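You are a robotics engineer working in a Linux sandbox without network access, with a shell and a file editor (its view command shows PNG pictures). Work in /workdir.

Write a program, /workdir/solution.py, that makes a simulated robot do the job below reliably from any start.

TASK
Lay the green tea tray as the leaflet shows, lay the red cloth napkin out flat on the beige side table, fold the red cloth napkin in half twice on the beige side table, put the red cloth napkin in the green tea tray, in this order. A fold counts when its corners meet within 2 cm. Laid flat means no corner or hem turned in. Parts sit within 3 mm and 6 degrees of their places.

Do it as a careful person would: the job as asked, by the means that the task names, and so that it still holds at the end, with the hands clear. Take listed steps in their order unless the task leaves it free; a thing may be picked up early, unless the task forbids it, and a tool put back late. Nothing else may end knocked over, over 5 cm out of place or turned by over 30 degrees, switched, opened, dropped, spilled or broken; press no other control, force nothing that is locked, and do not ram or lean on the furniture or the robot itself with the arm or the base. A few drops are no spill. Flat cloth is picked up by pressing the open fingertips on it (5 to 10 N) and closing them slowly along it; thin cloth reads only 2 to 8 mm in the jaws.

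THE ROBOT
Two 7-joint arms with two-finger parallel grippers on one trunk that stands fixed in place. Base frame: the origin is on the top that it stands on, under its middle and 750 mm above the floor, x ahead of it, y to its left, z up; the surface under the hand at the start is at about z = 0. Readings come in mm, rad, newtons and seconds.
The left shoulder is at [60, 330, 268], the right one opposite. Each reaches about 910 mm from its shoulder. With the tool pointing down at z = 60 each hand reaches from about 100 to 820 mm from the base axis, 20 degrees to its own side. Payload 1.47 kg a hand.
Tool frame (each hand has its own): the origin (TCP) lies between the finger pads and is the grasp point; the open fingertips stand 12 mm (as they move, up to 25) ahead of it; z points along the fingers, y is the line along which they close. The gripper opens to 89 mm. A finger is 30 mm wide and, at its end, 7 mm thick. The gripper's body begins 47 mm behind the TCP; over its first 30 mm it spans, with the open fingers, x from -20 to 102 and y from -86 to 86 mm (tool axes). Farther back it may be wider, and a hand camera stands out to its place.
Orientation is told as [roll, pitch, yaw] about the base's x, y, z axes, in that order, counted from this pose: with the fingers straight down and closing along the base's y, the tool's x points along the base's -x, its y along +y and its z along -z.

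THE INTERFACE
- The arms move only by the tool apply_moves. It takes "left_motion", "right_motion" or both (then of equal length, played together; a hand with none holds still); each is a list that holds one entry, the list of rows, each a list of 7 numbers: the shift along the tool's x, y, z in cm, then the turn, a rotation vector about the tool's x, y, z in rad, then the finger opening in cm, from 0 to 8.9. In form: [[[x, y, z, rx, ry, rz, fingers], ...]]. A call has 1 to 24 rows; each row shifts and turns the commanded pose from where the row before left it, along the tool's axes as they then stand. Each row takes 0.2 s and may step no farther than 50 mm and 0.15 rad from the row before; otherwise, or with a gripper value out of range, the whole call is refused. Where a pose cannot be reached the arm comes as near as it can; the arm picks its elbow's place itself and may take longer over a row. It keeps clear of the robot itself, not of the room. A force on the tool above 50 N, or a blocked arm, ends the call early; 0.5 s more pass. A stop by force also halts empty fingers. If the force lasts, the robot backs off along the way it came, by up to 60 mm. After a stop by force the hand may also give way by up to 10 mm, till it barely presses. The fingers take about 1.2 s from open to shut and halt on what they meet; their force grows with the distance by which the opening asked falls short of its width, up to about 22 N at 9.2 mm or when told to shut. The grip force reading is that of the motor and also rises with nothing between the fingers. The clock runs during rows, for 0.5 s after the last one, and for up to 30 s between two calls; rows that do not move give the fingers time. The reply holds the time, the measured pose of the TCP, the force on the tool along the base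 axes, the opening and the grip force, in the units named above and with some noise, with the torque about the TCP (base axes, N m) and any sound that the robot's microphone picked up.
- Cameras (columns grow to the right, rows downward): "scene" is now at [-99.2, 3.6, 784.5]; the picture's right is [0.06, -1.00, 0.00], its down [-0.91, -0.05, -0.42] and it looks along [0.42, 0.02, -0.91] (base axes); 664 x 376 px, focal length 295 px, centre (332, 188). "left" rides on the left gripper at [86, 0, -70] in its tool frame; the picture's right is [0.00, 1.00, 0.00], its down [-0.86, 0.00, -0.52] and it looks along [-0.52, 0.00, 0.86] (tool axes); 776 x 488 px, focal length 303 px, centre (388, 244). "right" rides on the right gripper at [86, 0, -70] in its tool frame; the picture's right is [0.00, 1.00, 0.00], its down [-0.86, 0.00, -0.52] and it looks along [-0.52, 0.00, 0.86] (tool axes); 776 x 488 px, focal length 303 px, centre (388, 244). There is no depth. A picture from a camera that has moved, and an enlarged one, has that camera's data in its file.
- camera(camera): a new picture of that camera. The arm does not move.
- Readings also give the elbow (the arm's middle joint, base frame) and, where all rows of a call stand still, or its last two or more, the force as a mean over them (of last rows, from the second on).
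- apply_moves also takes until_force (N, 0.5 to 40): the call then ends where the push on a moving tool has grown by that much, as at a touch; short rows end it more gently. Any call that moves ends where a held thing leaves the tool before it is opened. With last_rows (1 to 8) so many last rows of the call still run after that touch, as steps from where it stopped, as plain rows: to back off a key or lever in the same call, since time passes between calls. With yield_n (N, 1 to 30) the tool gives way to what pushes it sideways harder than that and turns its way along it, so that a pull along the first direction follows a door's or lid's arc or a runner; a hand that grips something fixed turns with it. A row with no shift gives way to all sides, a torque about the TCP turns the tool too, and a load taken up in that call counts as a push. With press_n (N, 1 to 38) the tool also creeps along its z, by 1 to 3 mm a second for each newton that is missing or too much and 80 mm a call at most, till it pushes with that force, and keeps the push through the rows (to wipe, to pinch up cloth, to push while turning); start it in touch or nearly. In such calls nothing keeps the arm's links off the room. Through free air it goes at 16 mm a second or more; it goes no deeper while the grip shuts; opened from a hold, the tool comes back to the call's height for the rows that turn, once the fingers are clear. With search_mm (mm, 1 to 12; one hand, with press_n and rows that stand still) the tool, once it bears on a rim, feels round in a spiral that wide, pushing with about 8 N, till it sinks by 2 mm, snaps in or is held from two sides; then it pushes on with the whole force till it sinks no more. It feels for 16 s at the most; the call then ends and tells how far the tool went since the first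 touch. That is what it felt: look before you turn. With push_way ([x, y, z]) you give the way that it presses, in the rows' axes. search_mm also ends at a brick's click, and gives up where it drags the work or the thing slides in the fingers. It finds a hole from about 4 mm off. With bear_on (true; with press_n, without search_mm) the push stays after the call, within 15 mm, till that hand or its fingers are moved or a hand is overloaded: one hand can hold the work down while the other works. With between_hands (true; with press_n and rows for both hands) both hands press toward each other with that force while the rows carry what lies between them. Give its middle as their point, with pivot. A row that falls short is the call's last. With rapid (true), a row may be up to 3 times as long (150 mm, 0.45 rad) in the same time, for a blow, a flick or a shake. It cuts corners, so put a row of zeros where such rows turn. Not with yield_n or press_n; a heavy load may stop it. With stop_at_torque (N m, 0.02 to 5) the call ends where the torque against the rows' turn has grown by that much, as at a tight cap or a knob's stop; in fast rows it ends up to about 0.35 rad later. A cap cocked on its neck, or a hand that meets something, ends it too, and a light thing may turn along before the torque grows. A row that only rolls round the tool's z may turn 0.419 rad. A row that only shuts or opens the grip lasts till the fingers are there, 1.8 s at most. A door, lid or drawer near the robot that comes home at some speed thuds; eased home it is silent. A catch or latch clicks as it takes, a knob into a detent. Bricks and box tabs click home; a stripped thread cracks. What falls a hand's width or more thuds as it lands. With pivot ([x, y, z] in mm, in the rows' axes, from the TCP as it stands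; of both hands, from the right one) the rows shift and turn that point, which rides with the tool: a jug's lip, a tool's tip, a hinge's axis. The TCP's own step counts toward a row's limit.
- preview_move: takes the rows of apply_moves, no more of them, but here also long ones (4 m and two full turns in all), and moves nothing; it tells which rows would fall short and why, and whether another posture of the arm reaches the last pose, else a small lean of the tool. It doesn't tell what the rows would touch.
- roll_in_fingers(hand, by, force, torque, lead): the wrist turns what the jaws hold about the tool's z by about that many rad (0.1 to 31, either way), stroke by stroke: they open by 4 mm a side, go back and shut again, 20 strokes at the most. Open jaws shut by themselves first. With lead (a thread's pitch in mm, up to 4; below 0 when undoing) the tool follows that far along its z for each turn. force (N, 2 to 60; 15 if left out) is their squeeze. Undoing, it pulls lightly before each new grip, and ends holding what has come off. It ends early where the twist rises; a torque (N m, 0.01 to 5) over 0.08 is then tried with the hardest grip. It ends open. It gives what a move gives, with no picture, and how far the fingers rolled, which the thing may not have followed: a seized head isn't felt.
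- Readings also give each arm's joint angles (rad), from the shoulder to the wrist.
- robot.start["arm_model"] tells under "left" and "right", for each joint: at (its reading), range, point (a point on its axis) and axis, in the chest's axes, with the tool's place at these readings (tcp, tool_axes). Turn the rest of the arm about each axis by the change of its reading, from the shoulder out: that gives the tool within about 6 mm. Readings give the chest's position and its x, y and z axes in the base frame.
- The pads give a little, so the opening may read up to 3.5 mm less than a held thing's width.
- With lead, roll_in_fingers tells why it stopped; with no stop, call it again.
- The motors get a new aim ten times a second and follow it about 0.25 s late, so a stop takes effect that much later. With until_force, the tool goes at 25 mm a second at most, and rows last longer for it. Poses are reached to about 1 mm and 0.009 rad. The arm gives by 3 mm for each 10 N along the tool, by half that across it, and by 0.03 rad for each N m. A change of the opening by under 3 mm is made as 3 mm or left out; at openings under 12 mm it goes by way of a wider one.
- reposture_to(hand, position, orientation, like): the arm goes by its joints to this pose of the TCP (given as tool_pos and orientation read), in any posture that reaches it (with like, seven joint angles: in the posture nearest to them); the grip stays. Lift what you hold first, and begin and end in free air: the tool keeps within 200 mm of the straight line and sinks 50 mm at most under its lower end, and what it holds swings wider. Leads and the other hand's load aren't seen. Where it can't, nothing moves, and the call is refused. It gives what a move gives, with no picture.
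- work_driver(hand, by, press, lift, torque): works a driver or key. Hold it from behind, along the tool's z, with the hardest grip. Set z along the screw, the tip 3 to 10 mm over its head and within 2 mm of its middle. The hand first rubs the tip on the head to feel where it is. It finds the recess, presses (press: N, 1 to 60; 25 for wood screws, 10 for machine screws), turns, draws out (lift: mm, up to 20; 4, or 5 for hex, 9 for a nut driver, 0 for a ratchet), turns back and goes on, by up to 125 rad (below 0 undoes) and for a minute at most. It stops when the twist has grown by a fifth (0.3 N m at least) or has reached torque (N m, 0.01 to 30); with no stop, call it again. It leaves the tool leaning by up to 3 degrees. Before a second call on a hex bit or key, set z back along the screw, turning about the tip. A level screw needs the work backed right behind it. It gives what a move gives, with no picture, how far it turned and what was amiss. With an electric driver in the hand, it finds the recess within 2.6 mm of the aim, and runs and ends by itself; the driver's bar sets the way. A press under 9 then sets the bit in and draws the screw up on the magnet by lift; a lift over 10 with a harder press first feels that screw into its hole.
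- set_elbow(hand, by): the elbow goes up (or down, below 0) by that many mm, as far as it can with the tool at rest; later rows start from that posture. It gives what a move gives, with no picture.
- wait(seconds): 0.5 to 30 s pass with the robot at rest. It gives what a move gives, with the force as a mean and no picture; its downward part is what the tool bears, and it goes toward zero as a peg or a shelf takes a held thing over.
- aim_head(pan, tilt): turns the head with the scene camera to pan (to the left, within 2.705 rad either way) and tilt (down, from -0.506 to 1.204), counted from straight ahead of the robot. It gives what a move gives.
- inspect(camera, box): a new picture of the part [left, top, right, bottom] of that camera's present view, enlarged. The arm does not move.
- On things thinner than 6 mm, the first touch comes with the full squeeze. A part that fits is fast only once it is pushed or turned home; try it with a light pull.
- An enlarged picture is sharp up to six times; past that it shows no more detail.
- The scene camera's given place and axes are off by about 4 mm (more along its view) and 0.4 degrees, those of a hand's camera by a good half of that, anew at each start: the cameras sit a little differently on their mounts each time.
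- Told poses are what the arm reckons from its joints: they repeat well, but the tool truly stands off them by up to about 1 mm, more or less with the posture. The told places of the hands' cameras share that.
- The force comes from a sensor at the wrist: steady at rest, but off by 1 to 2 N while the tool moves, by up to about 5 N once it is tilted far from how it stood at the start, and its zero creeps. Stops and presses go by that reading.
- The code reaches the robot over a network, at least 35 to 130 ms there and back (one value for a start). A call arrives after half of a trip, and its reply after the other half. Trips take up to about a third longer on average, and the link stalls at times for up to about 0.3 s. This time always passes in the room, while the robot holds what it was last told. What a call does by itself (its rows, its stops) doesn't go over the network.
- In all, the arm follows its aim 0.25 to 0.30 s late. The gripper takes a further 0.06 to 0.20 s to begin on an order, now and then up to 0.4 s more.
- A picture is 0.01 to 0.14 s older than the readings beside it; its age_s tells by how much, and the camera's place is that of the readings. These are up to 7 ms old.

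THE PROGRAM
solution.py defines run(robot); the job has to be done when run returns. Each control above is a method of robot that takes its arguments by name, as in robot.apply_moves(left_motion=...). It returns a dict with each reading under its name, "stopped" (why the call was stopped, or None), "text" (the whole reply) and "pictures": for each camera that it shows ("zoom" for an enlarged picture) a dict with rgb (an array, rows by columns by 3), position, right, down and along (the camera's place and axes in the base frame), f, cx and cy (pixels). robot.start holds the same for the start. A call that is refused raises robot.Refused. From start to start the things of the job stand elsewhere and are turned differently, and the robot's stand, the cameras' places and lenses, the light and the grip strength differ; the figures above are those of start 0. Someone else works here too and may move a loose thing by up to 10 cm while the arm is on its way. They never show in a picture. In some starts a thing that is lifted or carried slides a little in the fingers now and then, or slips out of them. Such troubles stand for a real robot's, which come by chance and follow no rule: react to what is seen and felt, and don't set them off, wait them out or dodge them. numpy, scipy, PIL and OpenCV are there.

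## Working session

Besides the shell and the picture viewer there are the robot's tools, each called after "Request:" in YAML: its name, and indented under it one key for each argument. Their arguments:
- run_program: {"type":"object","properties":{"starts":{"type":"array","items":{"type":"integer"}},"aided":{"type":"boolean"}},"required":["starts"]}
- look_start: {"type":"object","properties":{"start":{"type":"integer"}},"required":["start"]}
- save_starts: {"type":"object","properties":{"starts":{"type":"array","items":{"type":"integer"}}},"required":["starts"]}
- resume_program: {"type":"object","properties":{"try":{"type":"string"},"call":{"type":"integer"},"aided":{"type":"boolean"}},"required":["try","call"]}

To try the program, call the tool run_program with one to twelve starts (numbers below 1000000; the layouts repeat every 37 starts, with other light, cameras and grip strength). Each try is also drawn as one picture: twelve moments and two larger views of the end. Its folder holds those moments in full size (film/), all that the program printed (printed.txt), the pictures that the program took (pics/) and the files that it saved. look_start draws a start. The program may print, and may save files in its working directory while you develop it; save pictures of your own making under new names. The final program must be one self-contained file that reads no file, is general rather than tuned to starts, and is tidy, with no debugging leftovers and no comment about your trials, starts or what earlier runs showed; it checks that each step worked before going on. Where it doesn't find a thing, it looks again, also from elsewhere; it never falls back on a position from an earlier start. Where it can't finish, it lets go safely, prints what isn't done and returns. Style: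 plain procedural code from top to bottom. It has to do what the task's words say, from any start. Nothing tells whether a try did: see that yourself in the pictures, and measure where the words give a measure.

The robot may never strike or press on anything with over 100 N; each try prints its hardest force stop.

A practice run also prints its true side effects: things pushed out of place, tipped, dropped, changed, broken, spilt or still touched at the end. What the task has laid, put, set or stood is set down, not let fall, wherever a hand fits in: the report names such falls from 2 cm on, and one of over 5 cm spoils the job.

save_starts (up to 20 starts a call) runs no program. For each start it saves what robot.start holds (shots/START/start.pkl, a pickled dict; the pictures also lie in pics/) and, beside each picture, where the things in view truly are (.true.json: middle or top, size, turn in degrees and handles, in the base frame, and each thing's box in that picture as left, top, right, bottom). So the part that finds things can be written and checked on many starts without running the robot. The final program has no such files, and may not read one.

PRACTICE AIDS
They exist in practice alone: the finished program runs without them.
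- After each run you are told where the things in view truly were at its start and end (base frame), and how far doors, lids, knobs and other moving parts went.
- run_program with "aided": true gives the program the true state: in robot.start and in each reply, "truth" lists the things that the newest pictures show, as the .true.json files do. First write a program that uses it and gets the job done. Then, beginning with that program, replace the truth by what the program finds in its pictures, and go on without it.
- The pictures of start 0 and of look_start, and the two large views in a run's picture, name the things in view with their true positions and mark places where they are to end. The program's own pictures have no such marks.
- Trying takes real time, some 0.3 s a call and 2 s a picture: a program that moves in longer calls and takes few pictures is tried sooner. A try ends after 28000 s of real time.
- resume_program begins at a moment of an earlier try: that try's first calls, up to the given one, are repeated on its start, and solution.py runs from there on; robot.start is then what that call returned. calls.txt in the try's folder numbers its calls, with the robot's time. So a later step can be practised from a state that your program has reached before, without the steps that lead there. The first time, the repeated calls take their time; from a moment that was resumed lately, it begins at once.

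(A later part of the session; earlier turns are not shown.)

```bash
cd /workdir && cat src/base.py src/arm.py
```

```text
import time

import cv2
import numpy as np
from scipy import ndimage
from scipy.optimize import least_squares
from scipy.spatial.transform import Rotation

HANDS = ("left", "right")
SHOULDER = {"left": np.array([60.0, 330.0]), "right": np.array([60.0, -330.0])}
DOWN = np.diag([-1.0, 1.0, -1.0])
OPEN = 89.0
PARTS = {
    "pot": {"rims": ((27.0, 48.0), (25.0, 48.0)), "height": 48.0, "width": 54.0, "tips": 20.0, "sink": 0.0, "seat": 0.0},
    "lid": {"rims": ((28.0, 9.0),), "height": 30.0, "width": 16.0, "tips": 16.0, "sink": 7.0, "on": "pot", "seat": 41.0},
    "holder": {"rims": ((30.0, 15.0), (22.5, 15.0)), "height": 15.0, "width": 60.0, "tips": 8.5, "sink": 0.0, "seat": 0.0},
    "beaker": {"rims": ((27.8, 76.0), (25.5, 76.0)), "height": 76.0, "width": 55.0, "tips": 50.0, "sink": 11.0, "on": "holder", "seat": 5.0},
}
RING = ((36.55, 0.0), (34.25, 0.0))
RING_PITCH = 78.9
SPOKE = np.linspace(-6.0, 6.0, 97)
RING_AHEAD = 107.5
TRAY = (157.5, 125.0)
TRAY_FLOOR = 4.0
FOREARM = (78.0, 48.0)
SETTING = (("pot", 1), ("lid", 1), ("holder", 0), ("holder", 2), ("beaker", 0), ("beaker", 2))
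HOVER = 140.0
REACH = 670.0
SIDE = 315.0
MARGIN = 47.0
CELL = 1.5
TIP = 24.0
PRESS = 7.0
# Ways of laying hanging cloth down: the distance before the end and the height of the fingertips.
HANG = ((470, 440), (430, 400), (130, 100), (35, 25), (0, 8))
SPREAD = ((370, 308), (325, 274), (190, 148), (60, 26), (0, 7))
DIAGONAL = ((280, 245), (235, 205), (140, 110), (50, 26), (0, 7))
FOLD = ((260, 178), (215, 148), (130, 110), (50, 45), (20, 22), (0, 20))
now = {"wood": {}, "mount": {}, "parts": [], "laid": [], "cloth": []}


def rot(v):
    return Rotation.from_rotvec(v).as_matrix()


def rotvec(m):
    return Rotation.from_matrix(m).as_rotvec()


def wrap(a):
    return (a + np.pi) % (2 * np.pi) - np.pi


def unit(v):
    v = np.asarray(v, float)
    return v / (np.linalg.norm(v) + 1e-12)


def heading(a):
    return np.array([np.cos(a), np.sin(a)])


def at(xy, z):
    return np.array([xy[0], xy[1], z], float)


def pairs(items):
    return zip(items[:-1], items[1:])


def call(name, **args):
    reply = getattr(now["robot"], name)(**args)
    now["reply"] = {**now["reply"], **reply}
    return reply


def position(hand):
    return np.array(now["reply"][hand + "_tool_pos"], float)


def attitude(hand):
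    return Rotation.from_euler("xyz", now["reply"][hand + "_orientation"]).as_matrix() @ DOWN


def width(hand):
    return now["reply"][hand + "_gripper_width"]


def force(hand):
    return np.array(now["reply"][hand + "_wrist_force"], float)


def azimuth(hand, p):
    d = np.asarray(p)[:2] - SHOULDER[hand]
    return np.arctan2(d[1], d[0])


def tool(yaw, lean=(0.0, 0.0)):
    """Tool axes for a hand that points down, turned by yaw, then leant by a level rotation vector."""
    return rot([lean[0], lean[1], 0.0]) @ rot([0.0, 0.0, yaw]) @ DOWN


def lean_to(way, angle):
    """The lean that takes the wrist toward a direction."""
    return angle * heading(way + np.pi / 2)


def yaw_and_lean(hand):
    r = attitude(hand)
    axis = np.cross([0.0, 0.0, -1.0], r[:, 2])
    lean = unit(axis) * np.arccos(np.clip(-r[2, 2], -1, 1))
    level = rot(-lean) @ r
    return np.arctan2(-level[1, 0], -level[0, 0]), lean[:2]


def twist(hand, p, yaw):
    """How far the wrist is from its stop: both 0 and 2 pi are out of range."""
    return (azimuth(hand, p) - yaw) % (2 * np.pi)


def joints(hand):
    return np.array(now["reply"][hand + "_joint angles"], float)


def skeleton(hand, angles):
    """For given joint angles: a point on each joint's axis, the axes, and the tool's place and axes."""
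    model = now["arm"][hand]
    turned, shift, points, axes = np.eye(3), np.zeros(3), [], []
    for point, axis, change in zip(model["point"], model["axis"], np.asarray(angles) - model["at"]):
        points.append(turned @ point + shift)
        axes.append(turned @ axis)
        turn = rot(unit(axes[-1]) * change)
        turned, shift = turn @ turned, turn @ (shift - points[-1]) + points[-1]
    return np.array(points) + now["chest"], np.array(axes), turned @ model["tcp"] + shift + now["chest"], turned @ model["tool_axes"]


def plan(hand, stops):
    """Unwrapped states [x, y, z, yaw, lean x, lean y, opening], from the present one through the stops."""
    p = position(hand)
    yaw, lean = yaw_and_lean(hand)
    wrist = now["reply"][hand + "_joint angles"][6]
    w = np.pi + (wrist if hand == "right" else -wrist)
    yaw = azimuth(hand, p) - w + wrap(yaw - azimuth(hand, p) + w)
    states = [np.array([*p, yaw, *lean, now["grip"][hand]])]
    for stop in stops:
        s = states[-1].copy()
        s[:3] = stop.get("p", s[:3])
        if "yaw" in stop:
            s[3] = azimuth(hand, s) - twist(hand, s, stop["yaw"])
        s[3] += stop.get("turn", 0.0)
        s[4:6] = stop.get("lean", s[4:6])
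        s[6] = stop.get("grip", s[6])
        states.append(s)
    return states


def rows_for(hand, states):
    rows = []
    for a, b in pairs(states):
        ra, rb = tool(a[3], a[4:6]), tool(b[3], b[4:6])
        rows.append([*(ra.T @ (b[:3] - a[:3]) / 10), *rotvec(ra.T @ rb), b[6] / 10])
    return [[float(v) for v in row] for row in rows]


def move(paths, step=45.0, **options):
    """Move one hand or both through lists of stops (dicts of p, yaw, lean, grip, step, rows)."""
    plans = {h: plan(h, stops) for h, stops in paths.items()}
    tracks = {h: [plans[h][0]] for h in plans}
    for k in range(max(len(s) for s in paths.values())):
        count = 1
        for h, stops in paths.items():
            if k < len(stops):
                d = plans[h][k + 1] - plans[h][k]
                turn = np.hypot(d[3], np.linalg.norm(d[4:6]))
                count = max(count, np.linalg.norm(d[:3]) / stops[k].get("step", step), turn / 0.14, stops[k].get("rows", 1))
        count = int(np.ceil(count - 1e-6))
        for h in plans:
            a, b = plans[h][min(k, len(paths[h]))], plans[h][min(k + 1, len(paths[h]))]
            tracks[h] += [a + (b - a) * (i + 1) / count for i in range(count)]
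    rows = {h: rows_for(h, tracks[h]) for h in plans}
    total = len(next(iter(rows.values())))
    for i in range(0, total, 24):
        reply = call("apply_moves", **{h + "_motion": [rows[h][i:i + 24]] for h in rows}, **options)
        for h in rows:
            now["grip"][h] = float(tracks[h][min(i + 24, total)][6])
        if reply["stopped"]:
            break
    return reply


def go(hand, step=45.0, options=None, **stop):
    return move({hand: [stop]}, step, **(options or {}))


def picture(camera):
    return as_mounted(camera, call("camera", camera=camera)["pictures"][camera])


def as_mounted(camera, pic):
    return remounted({**pic, "camera": camera}, now["mount"].get(camera, np.zeros(6)))


def project(pic, points):
    d = np.asarray(points, float) - pic["position"]
    depth = np.maximum(d @ pic["along"], 1e-3)
    return np.stack([pic["cx"] + pic["f"] * (d @ pic["right"]) / depth, pic["cy"] + pic["f"] * (d @ pic["down"]) / depth], -1)


def rays(pic, pixels):
    pixels = np.asarray(pixels, float)
    u, v = (pixels[..., :1] - pic["cx"]) / pic["f"], (pixels[..., 1:] - pic["cy"]) / pic["f"]
    return u * pic["right"] + v * pic["down"] + pic["along"]


def on_plane(pic, pixels, z=0.0):
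    d = rays(pic, pixels)
    return pic["position"] + d * ((z - pic["position"][2]) / d[..., 2:])


def zoom(camera, pic, points, margin=8):
    uv = project(pic, points)
    h, w = pic["rgb"].shape[:2]
    lo, hi = np.maximum(uv.min(0) - margin, 0), np.minimum(uv.max(0) + margin, [w, h])
    return as_mounted(camera, call("inspect", camera=camera, box=[int(v) for v in (*lo, *hi)])["pictures"]["zoom"])


def begin(robot):
    now.update(robot=robot, reply=robot.start, arm=robot.start["arm_model"], chest=np.array(robot.start["chest position"], float))
    now["grip"] = {h: OPEN if width(h) > 85 else (0.0 if robot.start[h + "_grip_force"] > 5 else width(h)) for h in HANDS}


# ---------------------------------------------------------------- the arms in the room

def tips_ahead(gap):
    """How far the fingertips stand ahead of the TCP at an opening."""
    return 25.7 - 55.0 * (1 - np.sqrt(1 - ((gap / 2 - 8) / 55.0) ** 2))


def reach(hand, p):
    return np.linalg.norm(np.asarray(p)[:2] - SHOULDER[hand])


def reach_at(z):
    """How far from its shoulder a hand that points down reaches at a height."""
    return 76.0 + np.sqrt(649.0 ** 2 - (z - 21.0) ** 2)


def turnable(hand, p, yaw, margin=0.3):
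    return margin < twist(hand, p, yaw) < 2 * np.pi - margin


def wrist_travel(hand, p, yaw):
    return abs(twist(hand, p, yaw) - twist(hand, position(hand), yaw_and_lean(hand)[0]))


def easy_yaw(hand, p, wish=None):
    """A yaw at p that the wrist can take: near a wish if there is one, and with little turning."""
    yaws = [y for y in np.arange(-np.pi, np.pi, 0.05) if turnable(hand, p, y, 0.5)]
    return min(yaws, key=lambda y: (0 if wish is None else abs(wrap(y - wish))) + 0.1 * wrist_travel(hand, p, y))


def follow(hand, angles, p, axes, swing=0.0):
    """The least change of the joints toward a nearby pose, with a swing of the elbow that leaves the tool alone."""
    points, pivots, tcp, tool_axes = skeleton(hand, angles)
    jacobian = np.vstack([np.cross(pivots, tcp - points).T / 300, pivots.T])
    idle = np.linalg.svd(jacobian)[2][-1]
    sideways = np.cross(pivots[:3], points[3] - points[:3]).T @ idle[:3] @ np.cross([0, 0, 1], tcp - points[0])
    error = np.r_[(p - tcp) / 300, rotvec(axes @ tool_axes.T)]
    return angles + np.linalg.pinv(jacobian, 0.02) @ error + swing * np.sign(sideways) * idle


def ease(hand, angles):
    """How well an arm stands: its forearm off the side wall, its elbow upright and its joints off their stops."""
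    points, pivots, tcp, _ = skeleton(hand, angles)
    wall = now["table"][1][1] - (points[3][1] + FOREARM[0] * pivots[3][1] + FOREARM[1])
    aside = (points[3] - points[0])[:2] @ heading(azimuth(hand, tcp) + np.pi / 2)
    return min(wall, 25.0) - 0.05 * abs(aside) - 4 * abs(angles[2]) - 100 * max(abs(angles[6]) - 2.95, 0)


def mind_elbow(hand, stops, enough=20.0, sway=None):
    """Before a move: swing the elbow to where the whole way through the stops is easiest. Returns how easy it then is."""
    track = []
    for a, b in pairs(plan(hand, stops)):
        track += list(np.linspace(a, b, int(max(np.linalg.norm(b[:3] - a[:3]) / 50, abs(b[3] - a[3]) / 0.3)) + 2)[1:])

    def merit(angles):
        values = []
        for s in track:
            angles = follow(hand, angles, s[:3], tool(s[3], s[4:6]))
            values.append(ease(hand, angles))
        return min(values)

    start = joints(hand)
    _, _, p, axes = skeleton(hand, start)
    sway = sway or 4 + 0.15 * max(p[2] - 80, 0)
    choices = [(merit(start) + 4, None)]
    for swing in (-0.2, 0.2) if choices[0][0] < enough + 4 else ():
        angles = start
        for k in range(1, 9):
            angles = follow(hand, follow(hand, angles, p, axes, swing), p, axes)
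            if np.linalg.norm(skeleton(hand, (start + angles) / 2)[2] - p) > sway or ease(hand, angles) < min(ease(hand, start), 5):
                break
            choices.append((merit(angles) - 0.2 * k, angles))
    angles = max(choices, key=lambda c: c[0])[1]
    note("elbow", hand, choices[0][0] - 4, max(c[0] for c in choices), position(hand), start, angles) if angles is not None or choices[0][0] < 12 else 0
    if angles is not None:
        call("reposture_to", hand=hand, position=position(hand).tolist(), orientation=now["reply"][hand + "_orientation"], like=angles.tolist())
    return merit(joints(hand))


def glide(paths, step=35.0):
    """Move one hand or both stop by stop, setting an elbow anew where the next stretches ask for it."""
    ahead = {h: stops + [{"p": at(stops[-1]["p"], max(stops[-1]["p"][2], 120.0))}] for h, stops in paths.items()}
    for k in range(len(next(iter(paths.values())))):
        for _ in range(4):
            if min([mind_elbow(h, ahead[h][k:k + 3], enough=10.0, sway=5.0) for h in paths]) > 2:
                break
            if move({h: [{"p": 0.75 * position(h) + 0.25 * paths[h][k]["p"]}] for h in paths}, step)["stopped"]:
                return False
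        if move({h: stops[k:k + 1] for h, stops in paths.items()}, step)["stopped"]:
            return False
    return True


def straighten(hand):
    """Bring an elbow that leans far to one side back over the arm."""
    angles = joints(hand)
    if abs(angles[2]) > 1.3 and abs(angles[1]) > 0.5:
        side = 1 if hand == "right" else -1
        spot = np.array([460.0, -260.0 * side, 440.0])
        wrist = 2.3 * np.sign(angles[6])
        yaw = wrap(azimuth(hand, spot) - np.pi - side * wrist)
        go(hand, p=at(position(hand), spot[2]))
        like = [side * azimuth(hand, spot), -0.2, 0.0, 1.7, 0.0, 1.6, wrist]
        call("reposture_to", hand=hand, position=spot.tolist(), orientation=[0.0, 0.0, float(yaw)], like=[float(v) for v in like])


def obstacles(but=None):
    """Everything that a hand might meet, as rows of x, y, radius and height."""
    lo, hi = now["table"]
    rows = [(*p["foot"][:2], 31.0, p["foot"][2] + PARTS[p["kind"]]["height"]) for p in now["parts"] + now["laid"] if p is not but]
    rows += [(*xy, 8.0, 60.0) for xy in now["cloth"]]
    rows += [(hi[0] + 15, y, 15.0, 2000.0) for y in np.arange(lo[1], hi[1], 15)]
    rows += [(x, hi[1] + 15, 15.0, 2000.0) for x in np.arange(-100, hi[0], 15)]
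    rows += [(*SHOULDER[h], 70.0, 330.0) for h in HANDS]
    if "row" in now:
        x, y = now["row"][:2]
        rows += [(x + 70 + 0.36 * z, y + d, 5.0, z + 25) for z in range(0, 260, 25) for d in range(-280, 290, 15)]
        rows += [(x - RING_AHEAD + a * TRAY[0], y + b * TRAY[1], 6.0, 20.0) for t in np.linspace(-1, 1, 25) for a, b in ((t, 1), (t, -1), (1, t), (-1, t))]
    return np.array(rows)


def room(p, yaw, gap, things, tilt=0.0):
    """The least level distance between a hand, upright or tilted toward its camera, and the things that reach up to it."""
    local = (things[:, :2] - p[:2]) @ tool(yaw)[:2, :2]
    boxes = ((-15, 15, gap / 2 + 9, -25), (-15, 15, gap / 2 + 22, 10), (-14, 14, 89, 35), (-40, 40, 54, 45), (0, 106, 48, 52), (-60, 0, 30, 76))
    least = 100.0
    for back, front, half, above in boxes:
        tall = things[:, 3] > p[2] + above - tilt * front
        dx = np.maximum(back + tilt * above - local[tall, 0], local[tall, 0] - front - tilt * (above + 30))
        dy = abs(local[tall, 1]) - half
        distance = np.hypot(np.maximum(dx, 0), np.maximum(dy, 0)) + np.minimum(np.maximum(dx, dy), 0)
        least = np.min(distance - things[tall, 2], initial=least)
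    return least


def roomy_yaw(hand, p, gap, things, tilt=0.0):
    yaws = [y for y in np.arange(-np.pi, np.pi, 0.1) if turnable(hand, p, y, 0.4)]
    return max(yaws, key=lambda y: min(room(p, y, gap, things, tilt), 25.0) - 1.5 * wrist_travel(hand, p, y))


def route(hand, p, yaw, **stop):
    """Stops on the way to a pose; near the walls and the leaflet the hand draws back and does its turning in the open."""
    here, things = position(hand), obstacles()
    things = things[things[:, 3] > min(here[2], p[2]) + 42]
    direct = [dict(stop, p=p, yaw=yaw)]
    a, b = plan(hand, direct)
    rooms = [room(s[:3], s[3], OPEN, things) for s in np.linspace(a, b, 16)]
    if min(rooms) > min(rooms[0] - 3, rooms[-1] - 3, 20):
        return direct
    hi = now["table"][1]
    x_most = min(hi[0] - 190, now["row"][0] - 80 if "row" in now else hi[0])
    opens = [np.clip(q, [290, -2000, 0], [x_most if q[1] < hi[1] - 480 else hi[0] - 190, hi[1] - 160, 2000]) for q in (here, p)]
    opens[0][0] = opens[1][0] = min(opens[0][0], opens[1][0])
    return [{"p": opens[0]}, dict(stop, p=opens[1], turn=b[3] - a[3]), {"p": p}]


def travel(hand, p, yaw, then=(), **stop):
    """Go through free air to a pose, with the elbow set for the way there and for the stops that are to follow."""
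    stop.setdefault("lean", (0.0, 0.0))
    for _ in range(3):
        mind_elbow(hand, route(hand, p, yaw, **stop) + list(then))
        before = width(hand)
        move({hand: route(hand, p, yaw, **stop)})
        if np.linalg.norm(position(hand) - p) < 6 or ("grip" not in stop and width(hand) < before - 3):
            return
        go(hand, p=position(hand) + at(60 * unit(SHOULDER[hand] + [300, 0] - position(hand)[:2]), 30), step=20)
    raise RuntimeError(f"the {hand} arm is held up on its way")


def rise(hand, z):
    if position(hand)[2] < z - 3:
        if position(hand)[2] > 80:
            mind_elbow(hand, [{"p": at(position(hand), z)}], enough=10.0)
        go(hand, p=at(position(hand), z))


def park(hand):
    """Take a hand out of the other's way and out of the head camera's sight of the table's middle."""
    spot = np.array([400.0, min(now["table"][1][1] - 190, 520.0), 320.0]) if hand == "left" else np.array([330.0, -470.0, 320.0])
    if np.linalg.norm(position(hand) - spot) > 10:
        rise(hand, HOVER)
        travel(hand, spot, easy_yaw(hand, spot))


def take_turn(hand):
    """Park the other hand, so that this one has the table to itself."""
    park("left" if hand == "right" else "right")
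```

```bash
cd /workdir && cat src/cloth.py
```

```text
# ---------------------------------------------------------------- handling cloth

def slack(hand, xy, z=30.0):
    """How far points are inside the space where a hand that points down may work at any yaw."""
    x, y = np.moveaxis(np.asarray(xy, float), -1, 0)
    (far, left), (row_x, row_y) = now["table"][1], now["row"][:2]
    own, other = (np.hypot(x - 60, y - 330 * s) for s in ((1, -1) if hand == "left" else (-1, 1)))
    leaflet = np.hypot(np.maximum(now["leaflet"][0] - x, 0), np.maximum(y - now["leaflet"][1], 0))
    beaker = np.hypot(x - row_x, y - row_y - RING_PITCH)
    nearest = 219 + (0.2 * max(640 - left, 0) if hand == "left" else 0)
    return np.min([reach_at(z) - 12 - own, own - nearest + 0.12 * z, other - 187 + 0.06 * z, far - 120 - x, left - 115 - y, leaflet - 110, beaker - 145, y - row_y - 180, x - 165], 0)


def off_arm(p, hand, q):
    """How far points p are from an arm that reaches from its shoulder to points q."""
    arm, to_p = q - SHOULDER[hand], p - SHOULDER[hand]
    along = np.clip((arm * to_p).sum(-1) / (arm * arm).sum(-1), 0, 1)
    return np.linalg.norm(to_p - along[..., None] * arm, axis=-1)


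def both_fit(left, right, least=225.0):
    """Whether the hands can work at these points, each clear of the other and of its arm."""
    return min(slack("left", left), slack("right", right), np.linalg.norm(left - right) - least, off_arm(left, "right", right) - 165, off_arm(right, "left", left) - 165) > 0


def work_spot():
    return np.array([390.0, np.clip(now["row"][1] + 470, 40.0, 190.0)])


def find_lane(sides, half, path, wish, turns, size, goal, weights=(0.03, 0.03)):
    """Where to lay hanging cloth of a size down: the end of the way, its direction, and the path shortened to fit."""
    ends = mesh((180, now["row"][1] + 180), now["table"][1] - 110, 10.0, 0.0)[..., :2].reshape(-1, 2)
    best = (-np.inf,)
    for way in wish + np.unique([turns, np.negative(turns)]):
        rims = [in_frame(ends, way, -back, side * size[1] / 2) for back in (0, size[0]) for side in (-1, 1)]
        lies = np.min([np.maximum(slack("left", p), slack("right", p)) for p in rims], 0)
        merit = 0.25 * np.minimum(lies, 25) - abs(in_frame(ends, way, -size[0] / 2, 0.0) - goal) @ weights - 7 * abs(way - wish)
        for scale in (1.0, 0.94, 0.88, 0.82, 0.76):
            free = np.full(len(ends), np.inf)
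            for back, z in path:
                spots = {h: in_frame(ends, way, -back * scale, side * half) for h, side in sides.items()}
                clear = [off_arm(spots[a], b, spots[b]) - min(150, 1.75 * half) for a in spots for b in spots if a != b]
                free = np.min([free, *clear, *(slack(h, p, z + TIP) for h, p in spots.items())], 0)
            total = merit + 2 * np.minimum(free, 2) + 110 * scale
            if total.max() > best[0]:
                best = total.max(), ends[total.argmax()], way, [(back * scale, z) for back, z in path], free[total.argmax()], lies[total.argmax()]
    note("lane", best[1], best[2], best[3][0], "free", best[4], "lies", best[5])
    return best[1:4]


def fingertips(hand):
    return position(hand) + TIP * attitude(hand)[:, 2]


def held_at(tips, lean):
    return {"p": tips - TIP * tool(0.0, lean)[:, 2], "lean": lean}


def unwrapped(hand, p, yaw):
    return azimuth(hand, p) - twist(hand, p, yaw)


def either_way(hand, p, yaw, turn, later, other=None):
    """Of a yaw at p and its opposite, the one that leaves the wrist most room for a turn and the points that follow.

    The hand's camera is kept from facing the point where the other hand works close by.
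    """
    def spare(y):
        first = twist(hand, p, y)
        crowded = other is not None and np.linalg.norm(other - p) < 240 and unit(p - other) @ heading(y) > 0.45
        return min(3 * (np.pi - abs(first - np.pi)) - 0.7, 0.9, *(np.pi - abs(azimuth(hand, q) - y - turn - np.pi) for q in later)) - crowded

    return max((unwrapped(hand, p, yaw + k * np.pi) for k in (0, 1)), key=lambda y: spare(y) - 0.02 * wrist_travel(hand, p, y))


def bear(holds, frames, step=25.0):
    """Carry cloth through frames (middle, direction, half the hands' distance, height of the fingertips).

    holds gives each hand's side of the direction, its yaw against it and its lean along it. Returns whether all still hold.
    """
    paths = {hand: [] for hand in holds}
    for middle, way, half, z in frames:
        for hand, (side, yaw, lean) in holds.items():
            tips = at(in_frame(middle, way, 0.0, side * half), z)
            yaw = np.clip(way + yaw, azimuth(hand, tips) - 2 * np.pi + 0.4, azimuth(hand, tips) - 0.4)
            paths[hand].append({**held_at(tips, lean_to(way, lean)), "yaw": yaw})
    return glide(paths, step) and all(width(h) > 1.2 for h in holds)


def lane_ends(lane, aside):
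    return [in_frame(lane[0], lane[1], -back, aside) for back in (0, lane[2][0][0])]


def held_line(sides, lane):
    """The middle between the hands' fingertips, the way that they face (within half a turn of a lane's) and half their distance."""
    left, right = fingertips("left")[:2], fingertips("right")[:2]
    way = np.arctan2(*(left - right)[::-1]) - sides["left"] * np.pi / 2
    return (left + right) / 2, lane[1] + wrap(way - lane[1]), np.linalg.norm(left - right) / 2


def lifting(middle, way, half, lane, new_half):
    """Frames that lift cloth from where it is held to the start of a lane."""
    end, new_way, path = lane
    first, last = np.r_[middle, way, half, min(path[0][1], 150)], np.r_[end - path[0][0] * heading(new_way), new_way, new_half, path[0][1]]
    steps = np.linspace(first, last, 2 + int(abs(new_way - way) / 0.5))
    return [(s[:2], *s[2:]) for s in steps]


def landing(lane, half):
    end, way, path = lane
    return [(end - back * heading(way), way, half, z) for back, z in path[1:]]


def apart(hand, by):
    """Where a hand is after it has gone away from the other one by some distance."""
    return position(hand) + by * unit(at(position(hand) - position("left" if hand == "right" else "right"), 0.0))


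def pinch(spots, gap, top=4.0, inward=0.0):
    """Press the open fingertips on the cloth, close them along it and lift a little. Returns the widths that they hold."""
    move({h: [{"p": at(xy, position(h)[2]), "grip": gap}, {"p": at(xy, top + tips_ahead(gap) + 12), "step": 25}] for h, xy in spots.items()})
    press_down(spots, PRESS)
    move({h: [{"p": apart(h, -inward), "grip": 14.0, "rows": int(gap / 6)}] for h in spots}, press_n=PRESS)
    weak = list(spots)
    for _ in range(3):
        move({h: [{"grip": 6.0}] for h in weak}, press_n=PRESS)
        move({h: [{"grip": 0.0}] for h in weak})
        weak = [h for h in weak if now["reply"][h + "_grip_force"] < 15]
        if not weak:
            break
    move({h: [{"p": position(h) + [0, 0, 8], "step": 8}] for h in spots})
    note("pinch", {h: (width(h), now["reply"][h + "_grip_force"], gap) for h in spots})
    return np.array([width(h) for h in spots])


def stretch(most):
    """Draw the hands apart until the cloth between them is taut; returns how far apart they then are."""
    left, right = position("left"), position("right")
    more = unit(left - right) * (most - np.linalg.norm(left - right)) / 2
    move({"left": [{"p": left + more}], "right": [{"p": right - more}]}, 5.0, until_force=2.5)
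    return np.linalg.norm(position("left") - position("right"))


def leave(hands, way, gap=22.0, ahead=25.0):
    """Open the fingers and go off the cloth, ahead and up."""
    move({h: [{"grip": gap, "rows": 2}] for h in hands})
    move({h: [{"p": position(h) + at(ahead * heading(way), 25), "step": 12}, {"p": position(h) + at(ahead * heading(way), 95)}] for h in hands})


def press_down(hands, press):
    """Bring the fingertips down on the cloth and press."""
    for hand in hands:
        go(hand, p=at(position(hand), tips_ahead(width(hand)) - 6), step=3, options={"until_force": 3.0})
    move({h: [{"rows": 3}] for h in hands}, press_n=press)


def unpinch(hands, gap, outward=0.0, lift=90.0):
    """Open the fingers along the table, which spreads the pinched ridge out again, and lift them."""
    press_down(hands, 5.0)
    move({h: [{"p": apart(h, outward), "grip": gap, "rows": int(gap / 6)}, {"rows": 2}] for h in hands}, press_n=5.0)
    move({h: [{"p": position(h) + [0, 0, 20], "step": 10}, {"p": position(h) + [0, 0, lift]}] for h in hands})


def give_up_hold(hands):
    """Lower what the hands still hold to the table and let it go."""
    note("GIVE UP", [width(h) for h in hands])
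    now.update(folds=[], creases=[], held=[])
    glide({h: [{"p": at(position(h), min(position(h)[2], 60.0))}] for h in hands}, 25.0)
    leave(hands, 0.0, 40.0, 0.0)


def hover(hand, xy, yaw, gap):
    """Go above a point of the napkin and look at it from there."""
    rise(hand, 110.0)
    travel(hand, at(xy, 120.0), yaw, then=[{"p": at(xy, 27.0)}], grip=gap)
    grid = mesh(xy - 130, xy + 130, CELL, 2.0)
    return shape_of(grid, *cloth_layers(keep(tag("hover_" + hand[0]), picture(hand)), grid))


def make_way(xy):
    """Before both hands go to their points: take the right one out of the left one's way to xy."""
    if np.linalg.norm(np.linspace(position("left")[:2], xy, 20) - position("right")[:2], axis=1).min() < 260:
        park("right")


def draw_in(xy):
    """Press on the napkin where it lies too close to a shoulder or a wall, and slide it toward the open."""
    hand = min(HANDS, key=lambda h: reach(h, xy))
    shift = work_spot() + [0, 110] - xy
    way = np.arctan2(*shift[::-1]) if reach(hand, xy) > 260 else azimuth(hand, xy)
    lean = lean_to(way, 0.4)
    take_turn(hand)
    rise(hand, HOVER)
    travel(hand, at(xy + 90 * heading(way), 130.0), way + np.pi, grip=14.0)
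    glide({hand: [held_at(at(xy, z), lean) for z in (90.0, 45.0)]})
    down = {"push_way": (attitude(hand).T @ [0, 0, -1]).tolist()}
    go(hand, p=position(hand) - [0, 0, 45], step=4, options={"until_force": 2.5})
    go(hand, p=position(hand) + at(120 * unit(heading(way) + unit(shift)), 0.0), step=12, options={"press_n": 4.0, **down})
    go(hand, p=position(hand) + [0, 0, 90])
    now["napkin"] = now["napkin"] + 110 * unit(heading(way) + unit(shift))


def view_napkin():
    """The napkin's shape from above, in as many views as it takes to see all of it."""
    (_, right), (far, left) = now["table"]
    grid = mesh((-20, max(right, now["row"][1] - 160)), (far - 12, left - 12), CELL, 2.0)
    searches = [(250, left - 220), work_spot(), (500, left - 220), (330, now["row"][1] + 100)]
    layers, aim, looks = np.zeros((3,) + grid.shape[:2]), now["napkin"], 0
    while True:
        hand = "left" if aim[1] > now["row"][1] + 200 else "right"
        spot = np.array([max(aim[0], 340.0), min(aim[1], left - 170)]) - SHOULDER[hand]
        spot = at(SHOULDER[hand] + unit(spot) * min(np.linalg.norm(spot), 540.0), 410.0)
        take_turn(hand)
        rise(hand, HOVER)
        travel(hand, spot, azimuth(hand, spot) + np.pi, lean=lean_to(azimuth(hand, spot), -0.2), grip=OPEN)
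        pic = picture(hand)
        seen = np.array(cloth_layers(pic, grid))
        layers = np.where(seen[2] > 0, seen, layers)
        shape = shape_of(grid, layers[0], layers[1], layers[2] > 0)
        if shape is None and not searches:
            raise RuntimeError("the napkin was not found")
        looks += shape is not None
        if shape is not None and (shape["hidden"].mean() < 0.01 or looks == 3):
            now["napkin"] = shape["middle"]
            saw(pic, shape)
            return shape
        aim = searches.pop(0) if shape is None else shape["middle"] + 90 * unit(shape["outline"][shape["hidden"]].mean(0) - shape["middle"])


# ---------------------------------------------------------------- laying the napkin flat

def grips_of(shape, hems):
    """Places near the rim where a ridge can be pinched up along the weave: what each lies on, and what it is worth."""
    tips, grips = tips_of(shape), []
    corners = [t["p"] for t in tips if t["square"] > 0.55]
    for tip in tips:
        for side in (-1, 1):
            ridge = tip["way"] - side * np.pi / 4
            if tip["square"] > 0.55:
                grips.append({"p": in_frame(tip["p"], ridge, 13.0, side * 38.0), "ridge": ridge, "on": "corner", "worth": 0.4 * tip["square"]})
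            elif tip["angle"] < 2.0:
                grips.append({"p": in_frame(tip["p"], ridge, 12.0, side * 27.0), "ridge": ridge, "on": "tip", "worth": 0.3 * tip["square"] - 0.2})
    for hem in hems:
        count = len(hem["points"])
        for i in np.linspace(1, count - 2, count // 4 + 2).astype(int):
            to_corner = min((np.linalg.norm(hem["points"][i] - c) for c in corners), default=200.0)
            if to_corner > 60:
                worth = min(count / 30, 1.0) * (0.35 + 0.3 * (85 < to_corner < 190)) - 0.1
                grips.append({"p": hem["points"][i] + 13 * heading(hem["ways"][i]), "ridge": hem["ways"][i], "on": "hem", "worth": worth})
    points, ways, _ = rim_of(shape)
    for p, way in zip(points[::6], ways[::6]):
        spot = p + 20 * heading(way)
        if all(np.linalg.norm(spot - c) > 60 for c in corners):
            ridge = way + wrap(4 * (weave_at(shape, spot) - way)) / 4
            grips.append({"p": spot, "ridge": ridge, "on": "cloth", "worth": -0.25 * any(np.linalg.norm(spot - t["p"]) < 45 for t in tips)})
    for grip in grips:
        grip["cover"] = read(shape, "patch", in_frame(grip["p"], grip["ridge"], [[-8], [0], [12]], [-22, -15, 15, 22])).mean()
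        if any(np.cos(grip["ridge"] - way) < -0.8 for way in now["folds"] + now["creases"]):
            grip.update(on="cloth", worth=-0.5)
    return [g for g in grips if g["cover"] > 0.8]


def come_over(hand, shape, grip, yaw, gap):
    """Hover over a grip and return its place as seen from there; None if the napkin no longer lies as it did."""
    closer = hover(hand, grip["p"], yaw, gap)
    if closer is None:
        return None
    window = mesh(grip["p"] - 45, grip["p"] + 45, 3.0, 0.0)[..., :2].reshape(-1, 2)
    shifts = mesh((-12, -12), (12.1, 12.1), 1.5, 0.0)[..., :2].reshape(-1, 2)
    misfit = sum(abs(read(closer, layer, window + shifts[:, None]) - read(shape, layer, window)).mean(1) for layer in ("patch", "stripes"))
    best = np.argmin(misfit + 0.0005 * np.linalg.norm(shifts, axis=1))
    note("closer", hand, shifts[best], misfit[best])
    return grip["p"] + shifts[best] if misfit[best] < 0.22 else None


def facing(shape, left, right):
    """For two points of the rim: the way from the napkin's body to the line through them, and each hand's side of that way."""
    line = np.arctan2(*(left - right)[::-1])
    side = 1 if (left - shape["middle"]) @ heading(line - np.pi / 2) > 0 else -1
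    return line - side * np.pi / 2, {"left": side, "right": -side}


def pinch_up(spots, gap):
    """Pinch crumpled cloth, again and wider where the fingers come up empty. Returns whether all hands hold it."""
    for more in (0.0, 10.0):
        pinch(spots, gap + more, 22.0)
        spots = {h: xy for h, xy in spots.items() if width(h) < 1.3}
        if not spots:
            return True
    return False


def hang(shape, grip):
    """Lift the napkin by one grip until it hangs free, and draw it out along the table."""
    p, gap = grip["p"], 34.0 if grip["on"] == "tip" else 40.0
    hand = "left"
    lane = find_lane({hand: 0}, 0.0, HANG, -np.pi / 2, np.arange(0, 1.0, 0.15), (380, 120), work_spot())
    end, way, path = lane
    turn = wrap(way - np.arctan2(*(p - shape["middle"])[::-1]))
    yaw = either_way(hand, p, grip["ridge"], turn, [end - path[0][0] * heading(way), end])
    take_turn(hand)
    p = come_over(hand, shape, grip, yaw, gap)
    if p is None:
        return
    holds = {hand: (0, yaw + turn - way, 0.0)}
    now.update(folds=[], creases=[], held=[])
    if not (pinch_up({hand: p}, gap) and bear(holds, lifting(p, way - turn, 0.0, lane, 0.0), 45.0) and bear(holds, landing(lane, 0.0), 32.0)):
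        return give_up_hold([hand])
    leave([hand], way, 30.0, 20.0)
    now["napkin"] = end - 170 * heading(way)


def ready_hands(shape, grips, half, gap, turns=(0, 0.15, 0.3, 0.45)):
    """Choose a lane for spreading, and bring both hands over their grips. Returns the lane, spots and holds, or None."""
    way, sides = facing(shape, *(g["p"] for g in grips.values()))
    lane = find_lane(sides, half, SPREAD, (1 - sides["left"]) * np.pi / 2, turns, (SIDE, SIDE), work_spot())
    spots, holds, turn = {}, {}, wrap(lane[1] - way)
    make_way(grips["left"]["p"])
    for hand, other in (HANDS, HANDS[::-1]):
        yaw = either_way(hand, grips[hand]["p"], grips[hand]["ridge"], turn, lane_ends(lane, sides[hand] * half), grips[other]["p"])
        spots[hand], holds[hand] = come_over(hand, shape, grips[hand], yaw, gap), (sides[hand], yaw + turn - lane[1], 0.0)
        if spots[hand] is None:
            return None
    return lane, spots, holds


def spread(shape, grips):
    """Lift the napkin by two grips, draw it taut between them and lay it down, folded there, with its body trailing."""
    ready = ready_hands(shape, grips, 142.0, 38.0)
    if ready is None:
        return
    lane, spots, holds = ready
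    sides = {h: holds[h][0] for h in HANDS}
    now.update(folds=[], creases=[], held=[])
    half = np.linalg.norm(spots["left"] - spots["right"]) / 2
    if not (pinch_up(spots, 38.0) and bear(holds, lifting(*held_line(sides, lane), lane, min(half - 4, 130)), 35.0)):
        return give_up_hold(HANDS)
    half = stretch(320.0) / 2 - 4
    if half > 153:
        lane = find_lane(sides, 190.0, DIAGONAL, lane[1], (0, 0.15, 0.3, 0.45), (250, 300), work_spot())
        bear(holds, [(lane[0] - lane[2][0][0] * heading(lane[1]), lane[1], half, lane[2][0][1])])
        half = stretch(410.0) / 2 - 4
    note("taut", 2 * half + 8)
    film("taut")
    if not bear(holds, landing(lane, half)):
        return give_up_hold(HANDS)
    leave(HANDS, lane[1], 30.0, 15.0)
    now["napkin"], now["creases"] = lane[0] - 125 * heading(lane[1]), [lane[1]]


def spread_by_hem(shape, grips):
    """Lift the napkin by a hem that lies straight, and lay it down again with its body trailing.

    From the second time on it is laid aslant, so that the hems at its sides can be taken next.
    """
    span = np.linalg.norm(grips["left"]["p"] - grips["right"]["p"])
    ready = ready_hands(shape, grips, span / 2 - 8, 44.0, (0.66, 0.78) if now["held"] else (0, 0.15, 0.3, 0.45))
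    if ready is None:
        return
    lane, spots, holds = ready
    if pinch(spots, 44.0, 12.0, 17.0).min() < 1.3:
        return unpinch(HANDS, 44.0, 20.0)
    now.update(folds=[], creases=[])
    middle, way, half = held_line({h: holds[h][0] for h in HANDS}, lane)
    if not bear(holds, lifting(middle, way, half, lane, half), 35.0):
        return give_up_hold(HANDS)
    half = stretch(span + 30) / 2 - 3
    note("taut", 2 * half + 6, "span", span)
    film("taut")
    if not bear(holds, landing(lane, half)):
        return give_up_hold(HANDS)
    now["held"] = [w + lane[1] - way for w in now["held"]] + [lane[1]]
    unpinch(HANDS, 44.0, 24.0)
    now["napkin"] = lane[0] - 140 * heading(lane[1])


def rate_pair(shape, hemmed, left, right):
    """How promising it is to spread the napkin by two grips, the least distance for the hands, and the way to do it."""
    span, (way, _) = np.linalg.norm(left["p"] - right["p"]), facing(shape, left["p"], right["p"])
    ease = 0.2 * (left["p"] - right["p"])[1] / span - 0.7 * sum(np.cos(w - way) > 0.8 for w in now["held"][-4:])
    if span < 255 and all(g["on"] in ("corner", "hem") and np.cos(g["ridge"] - way) < -0.95 for g in (left, right)):
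        line = np.linspace(left["p"], right["p"], 20) + 13 * heading(way)
        if np.mean(np.linalg.norm(line[:, None] - hemmed, axis=-1).min(1) < 16) > 0.62:
            return 3.0 + span / 100 + 0.5 * sum(g["on"] == "corner" for g in (left, right)) + ease, 172.0, spread_by_hem
    folded = max((shape["outline"] - left["p"]) @ heading(way)) * np.clip(5 * (shape["share"] - 0.45), 0, 1)
    return min(span, 290) / 200 + left["worth"] + right["worth"] + ease - folded / 110, 200.0, spread


def unfold(shape):
    """One step toward a flat napkin: spread it by a hem, else by two grips far apart, else hang it by one."""
    hems = hems_of(shape)
    grips, hemmed = grips_of(shape, hems), np.vstack([shape["middle"]] + [h["points"] for h in hems])
    near = {h: [g for g in grips if slack(h, g["p"]) > 0] for h in HANDS}
    couples = [(a, b) for a in near["left"] for b in near["right"] if np.linalg.norm(a["p"] - b["p"]) > 172 and a["p"][1] > b["p"][1] - 30]
    choices = sorted(((*rate_pair(shape, hemmed, a, b), a, b) for a, b in couples), key=lambda c: -c[0])
    for value, least, step, left, right in choices:
        if shape["share"] > 0.235 and both_fit(left["p"], right["p"], least):
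            note(step.__name__.upper(), value, [(g["p"], g["on"], round(g["worth"], 2)) for g in (left, right)])
            return step(shape, {"left": left, "right": right})
    grip = max(grips, key=lambda g: g["worth"] + 0.7 * (g["on"] in ("tip", "corner")) + g["cover"] + 0.01 * min(slack("left", g["p"]), 5)
               + (np.linalg.norm(g["p"] - shape["middle"]) - 0.5 * np.linalg.norm(g["p"] - work_spot())) / 300)
    note("HANG", grip["p"], grip["on"], grip["worth"], slack("left", grip["p"]))
    if slack("left", grip["p"]) > 0:
        return hang(shape, grip)
    draw_in(grip["p"])


def lies_flat(shape):
    corners = [t for t in tips_of(shape) if t["square"] > 0.75 and t["angle"] < 1.95]
    return len(corners) == 4 and shape["share"] > 0.935
```

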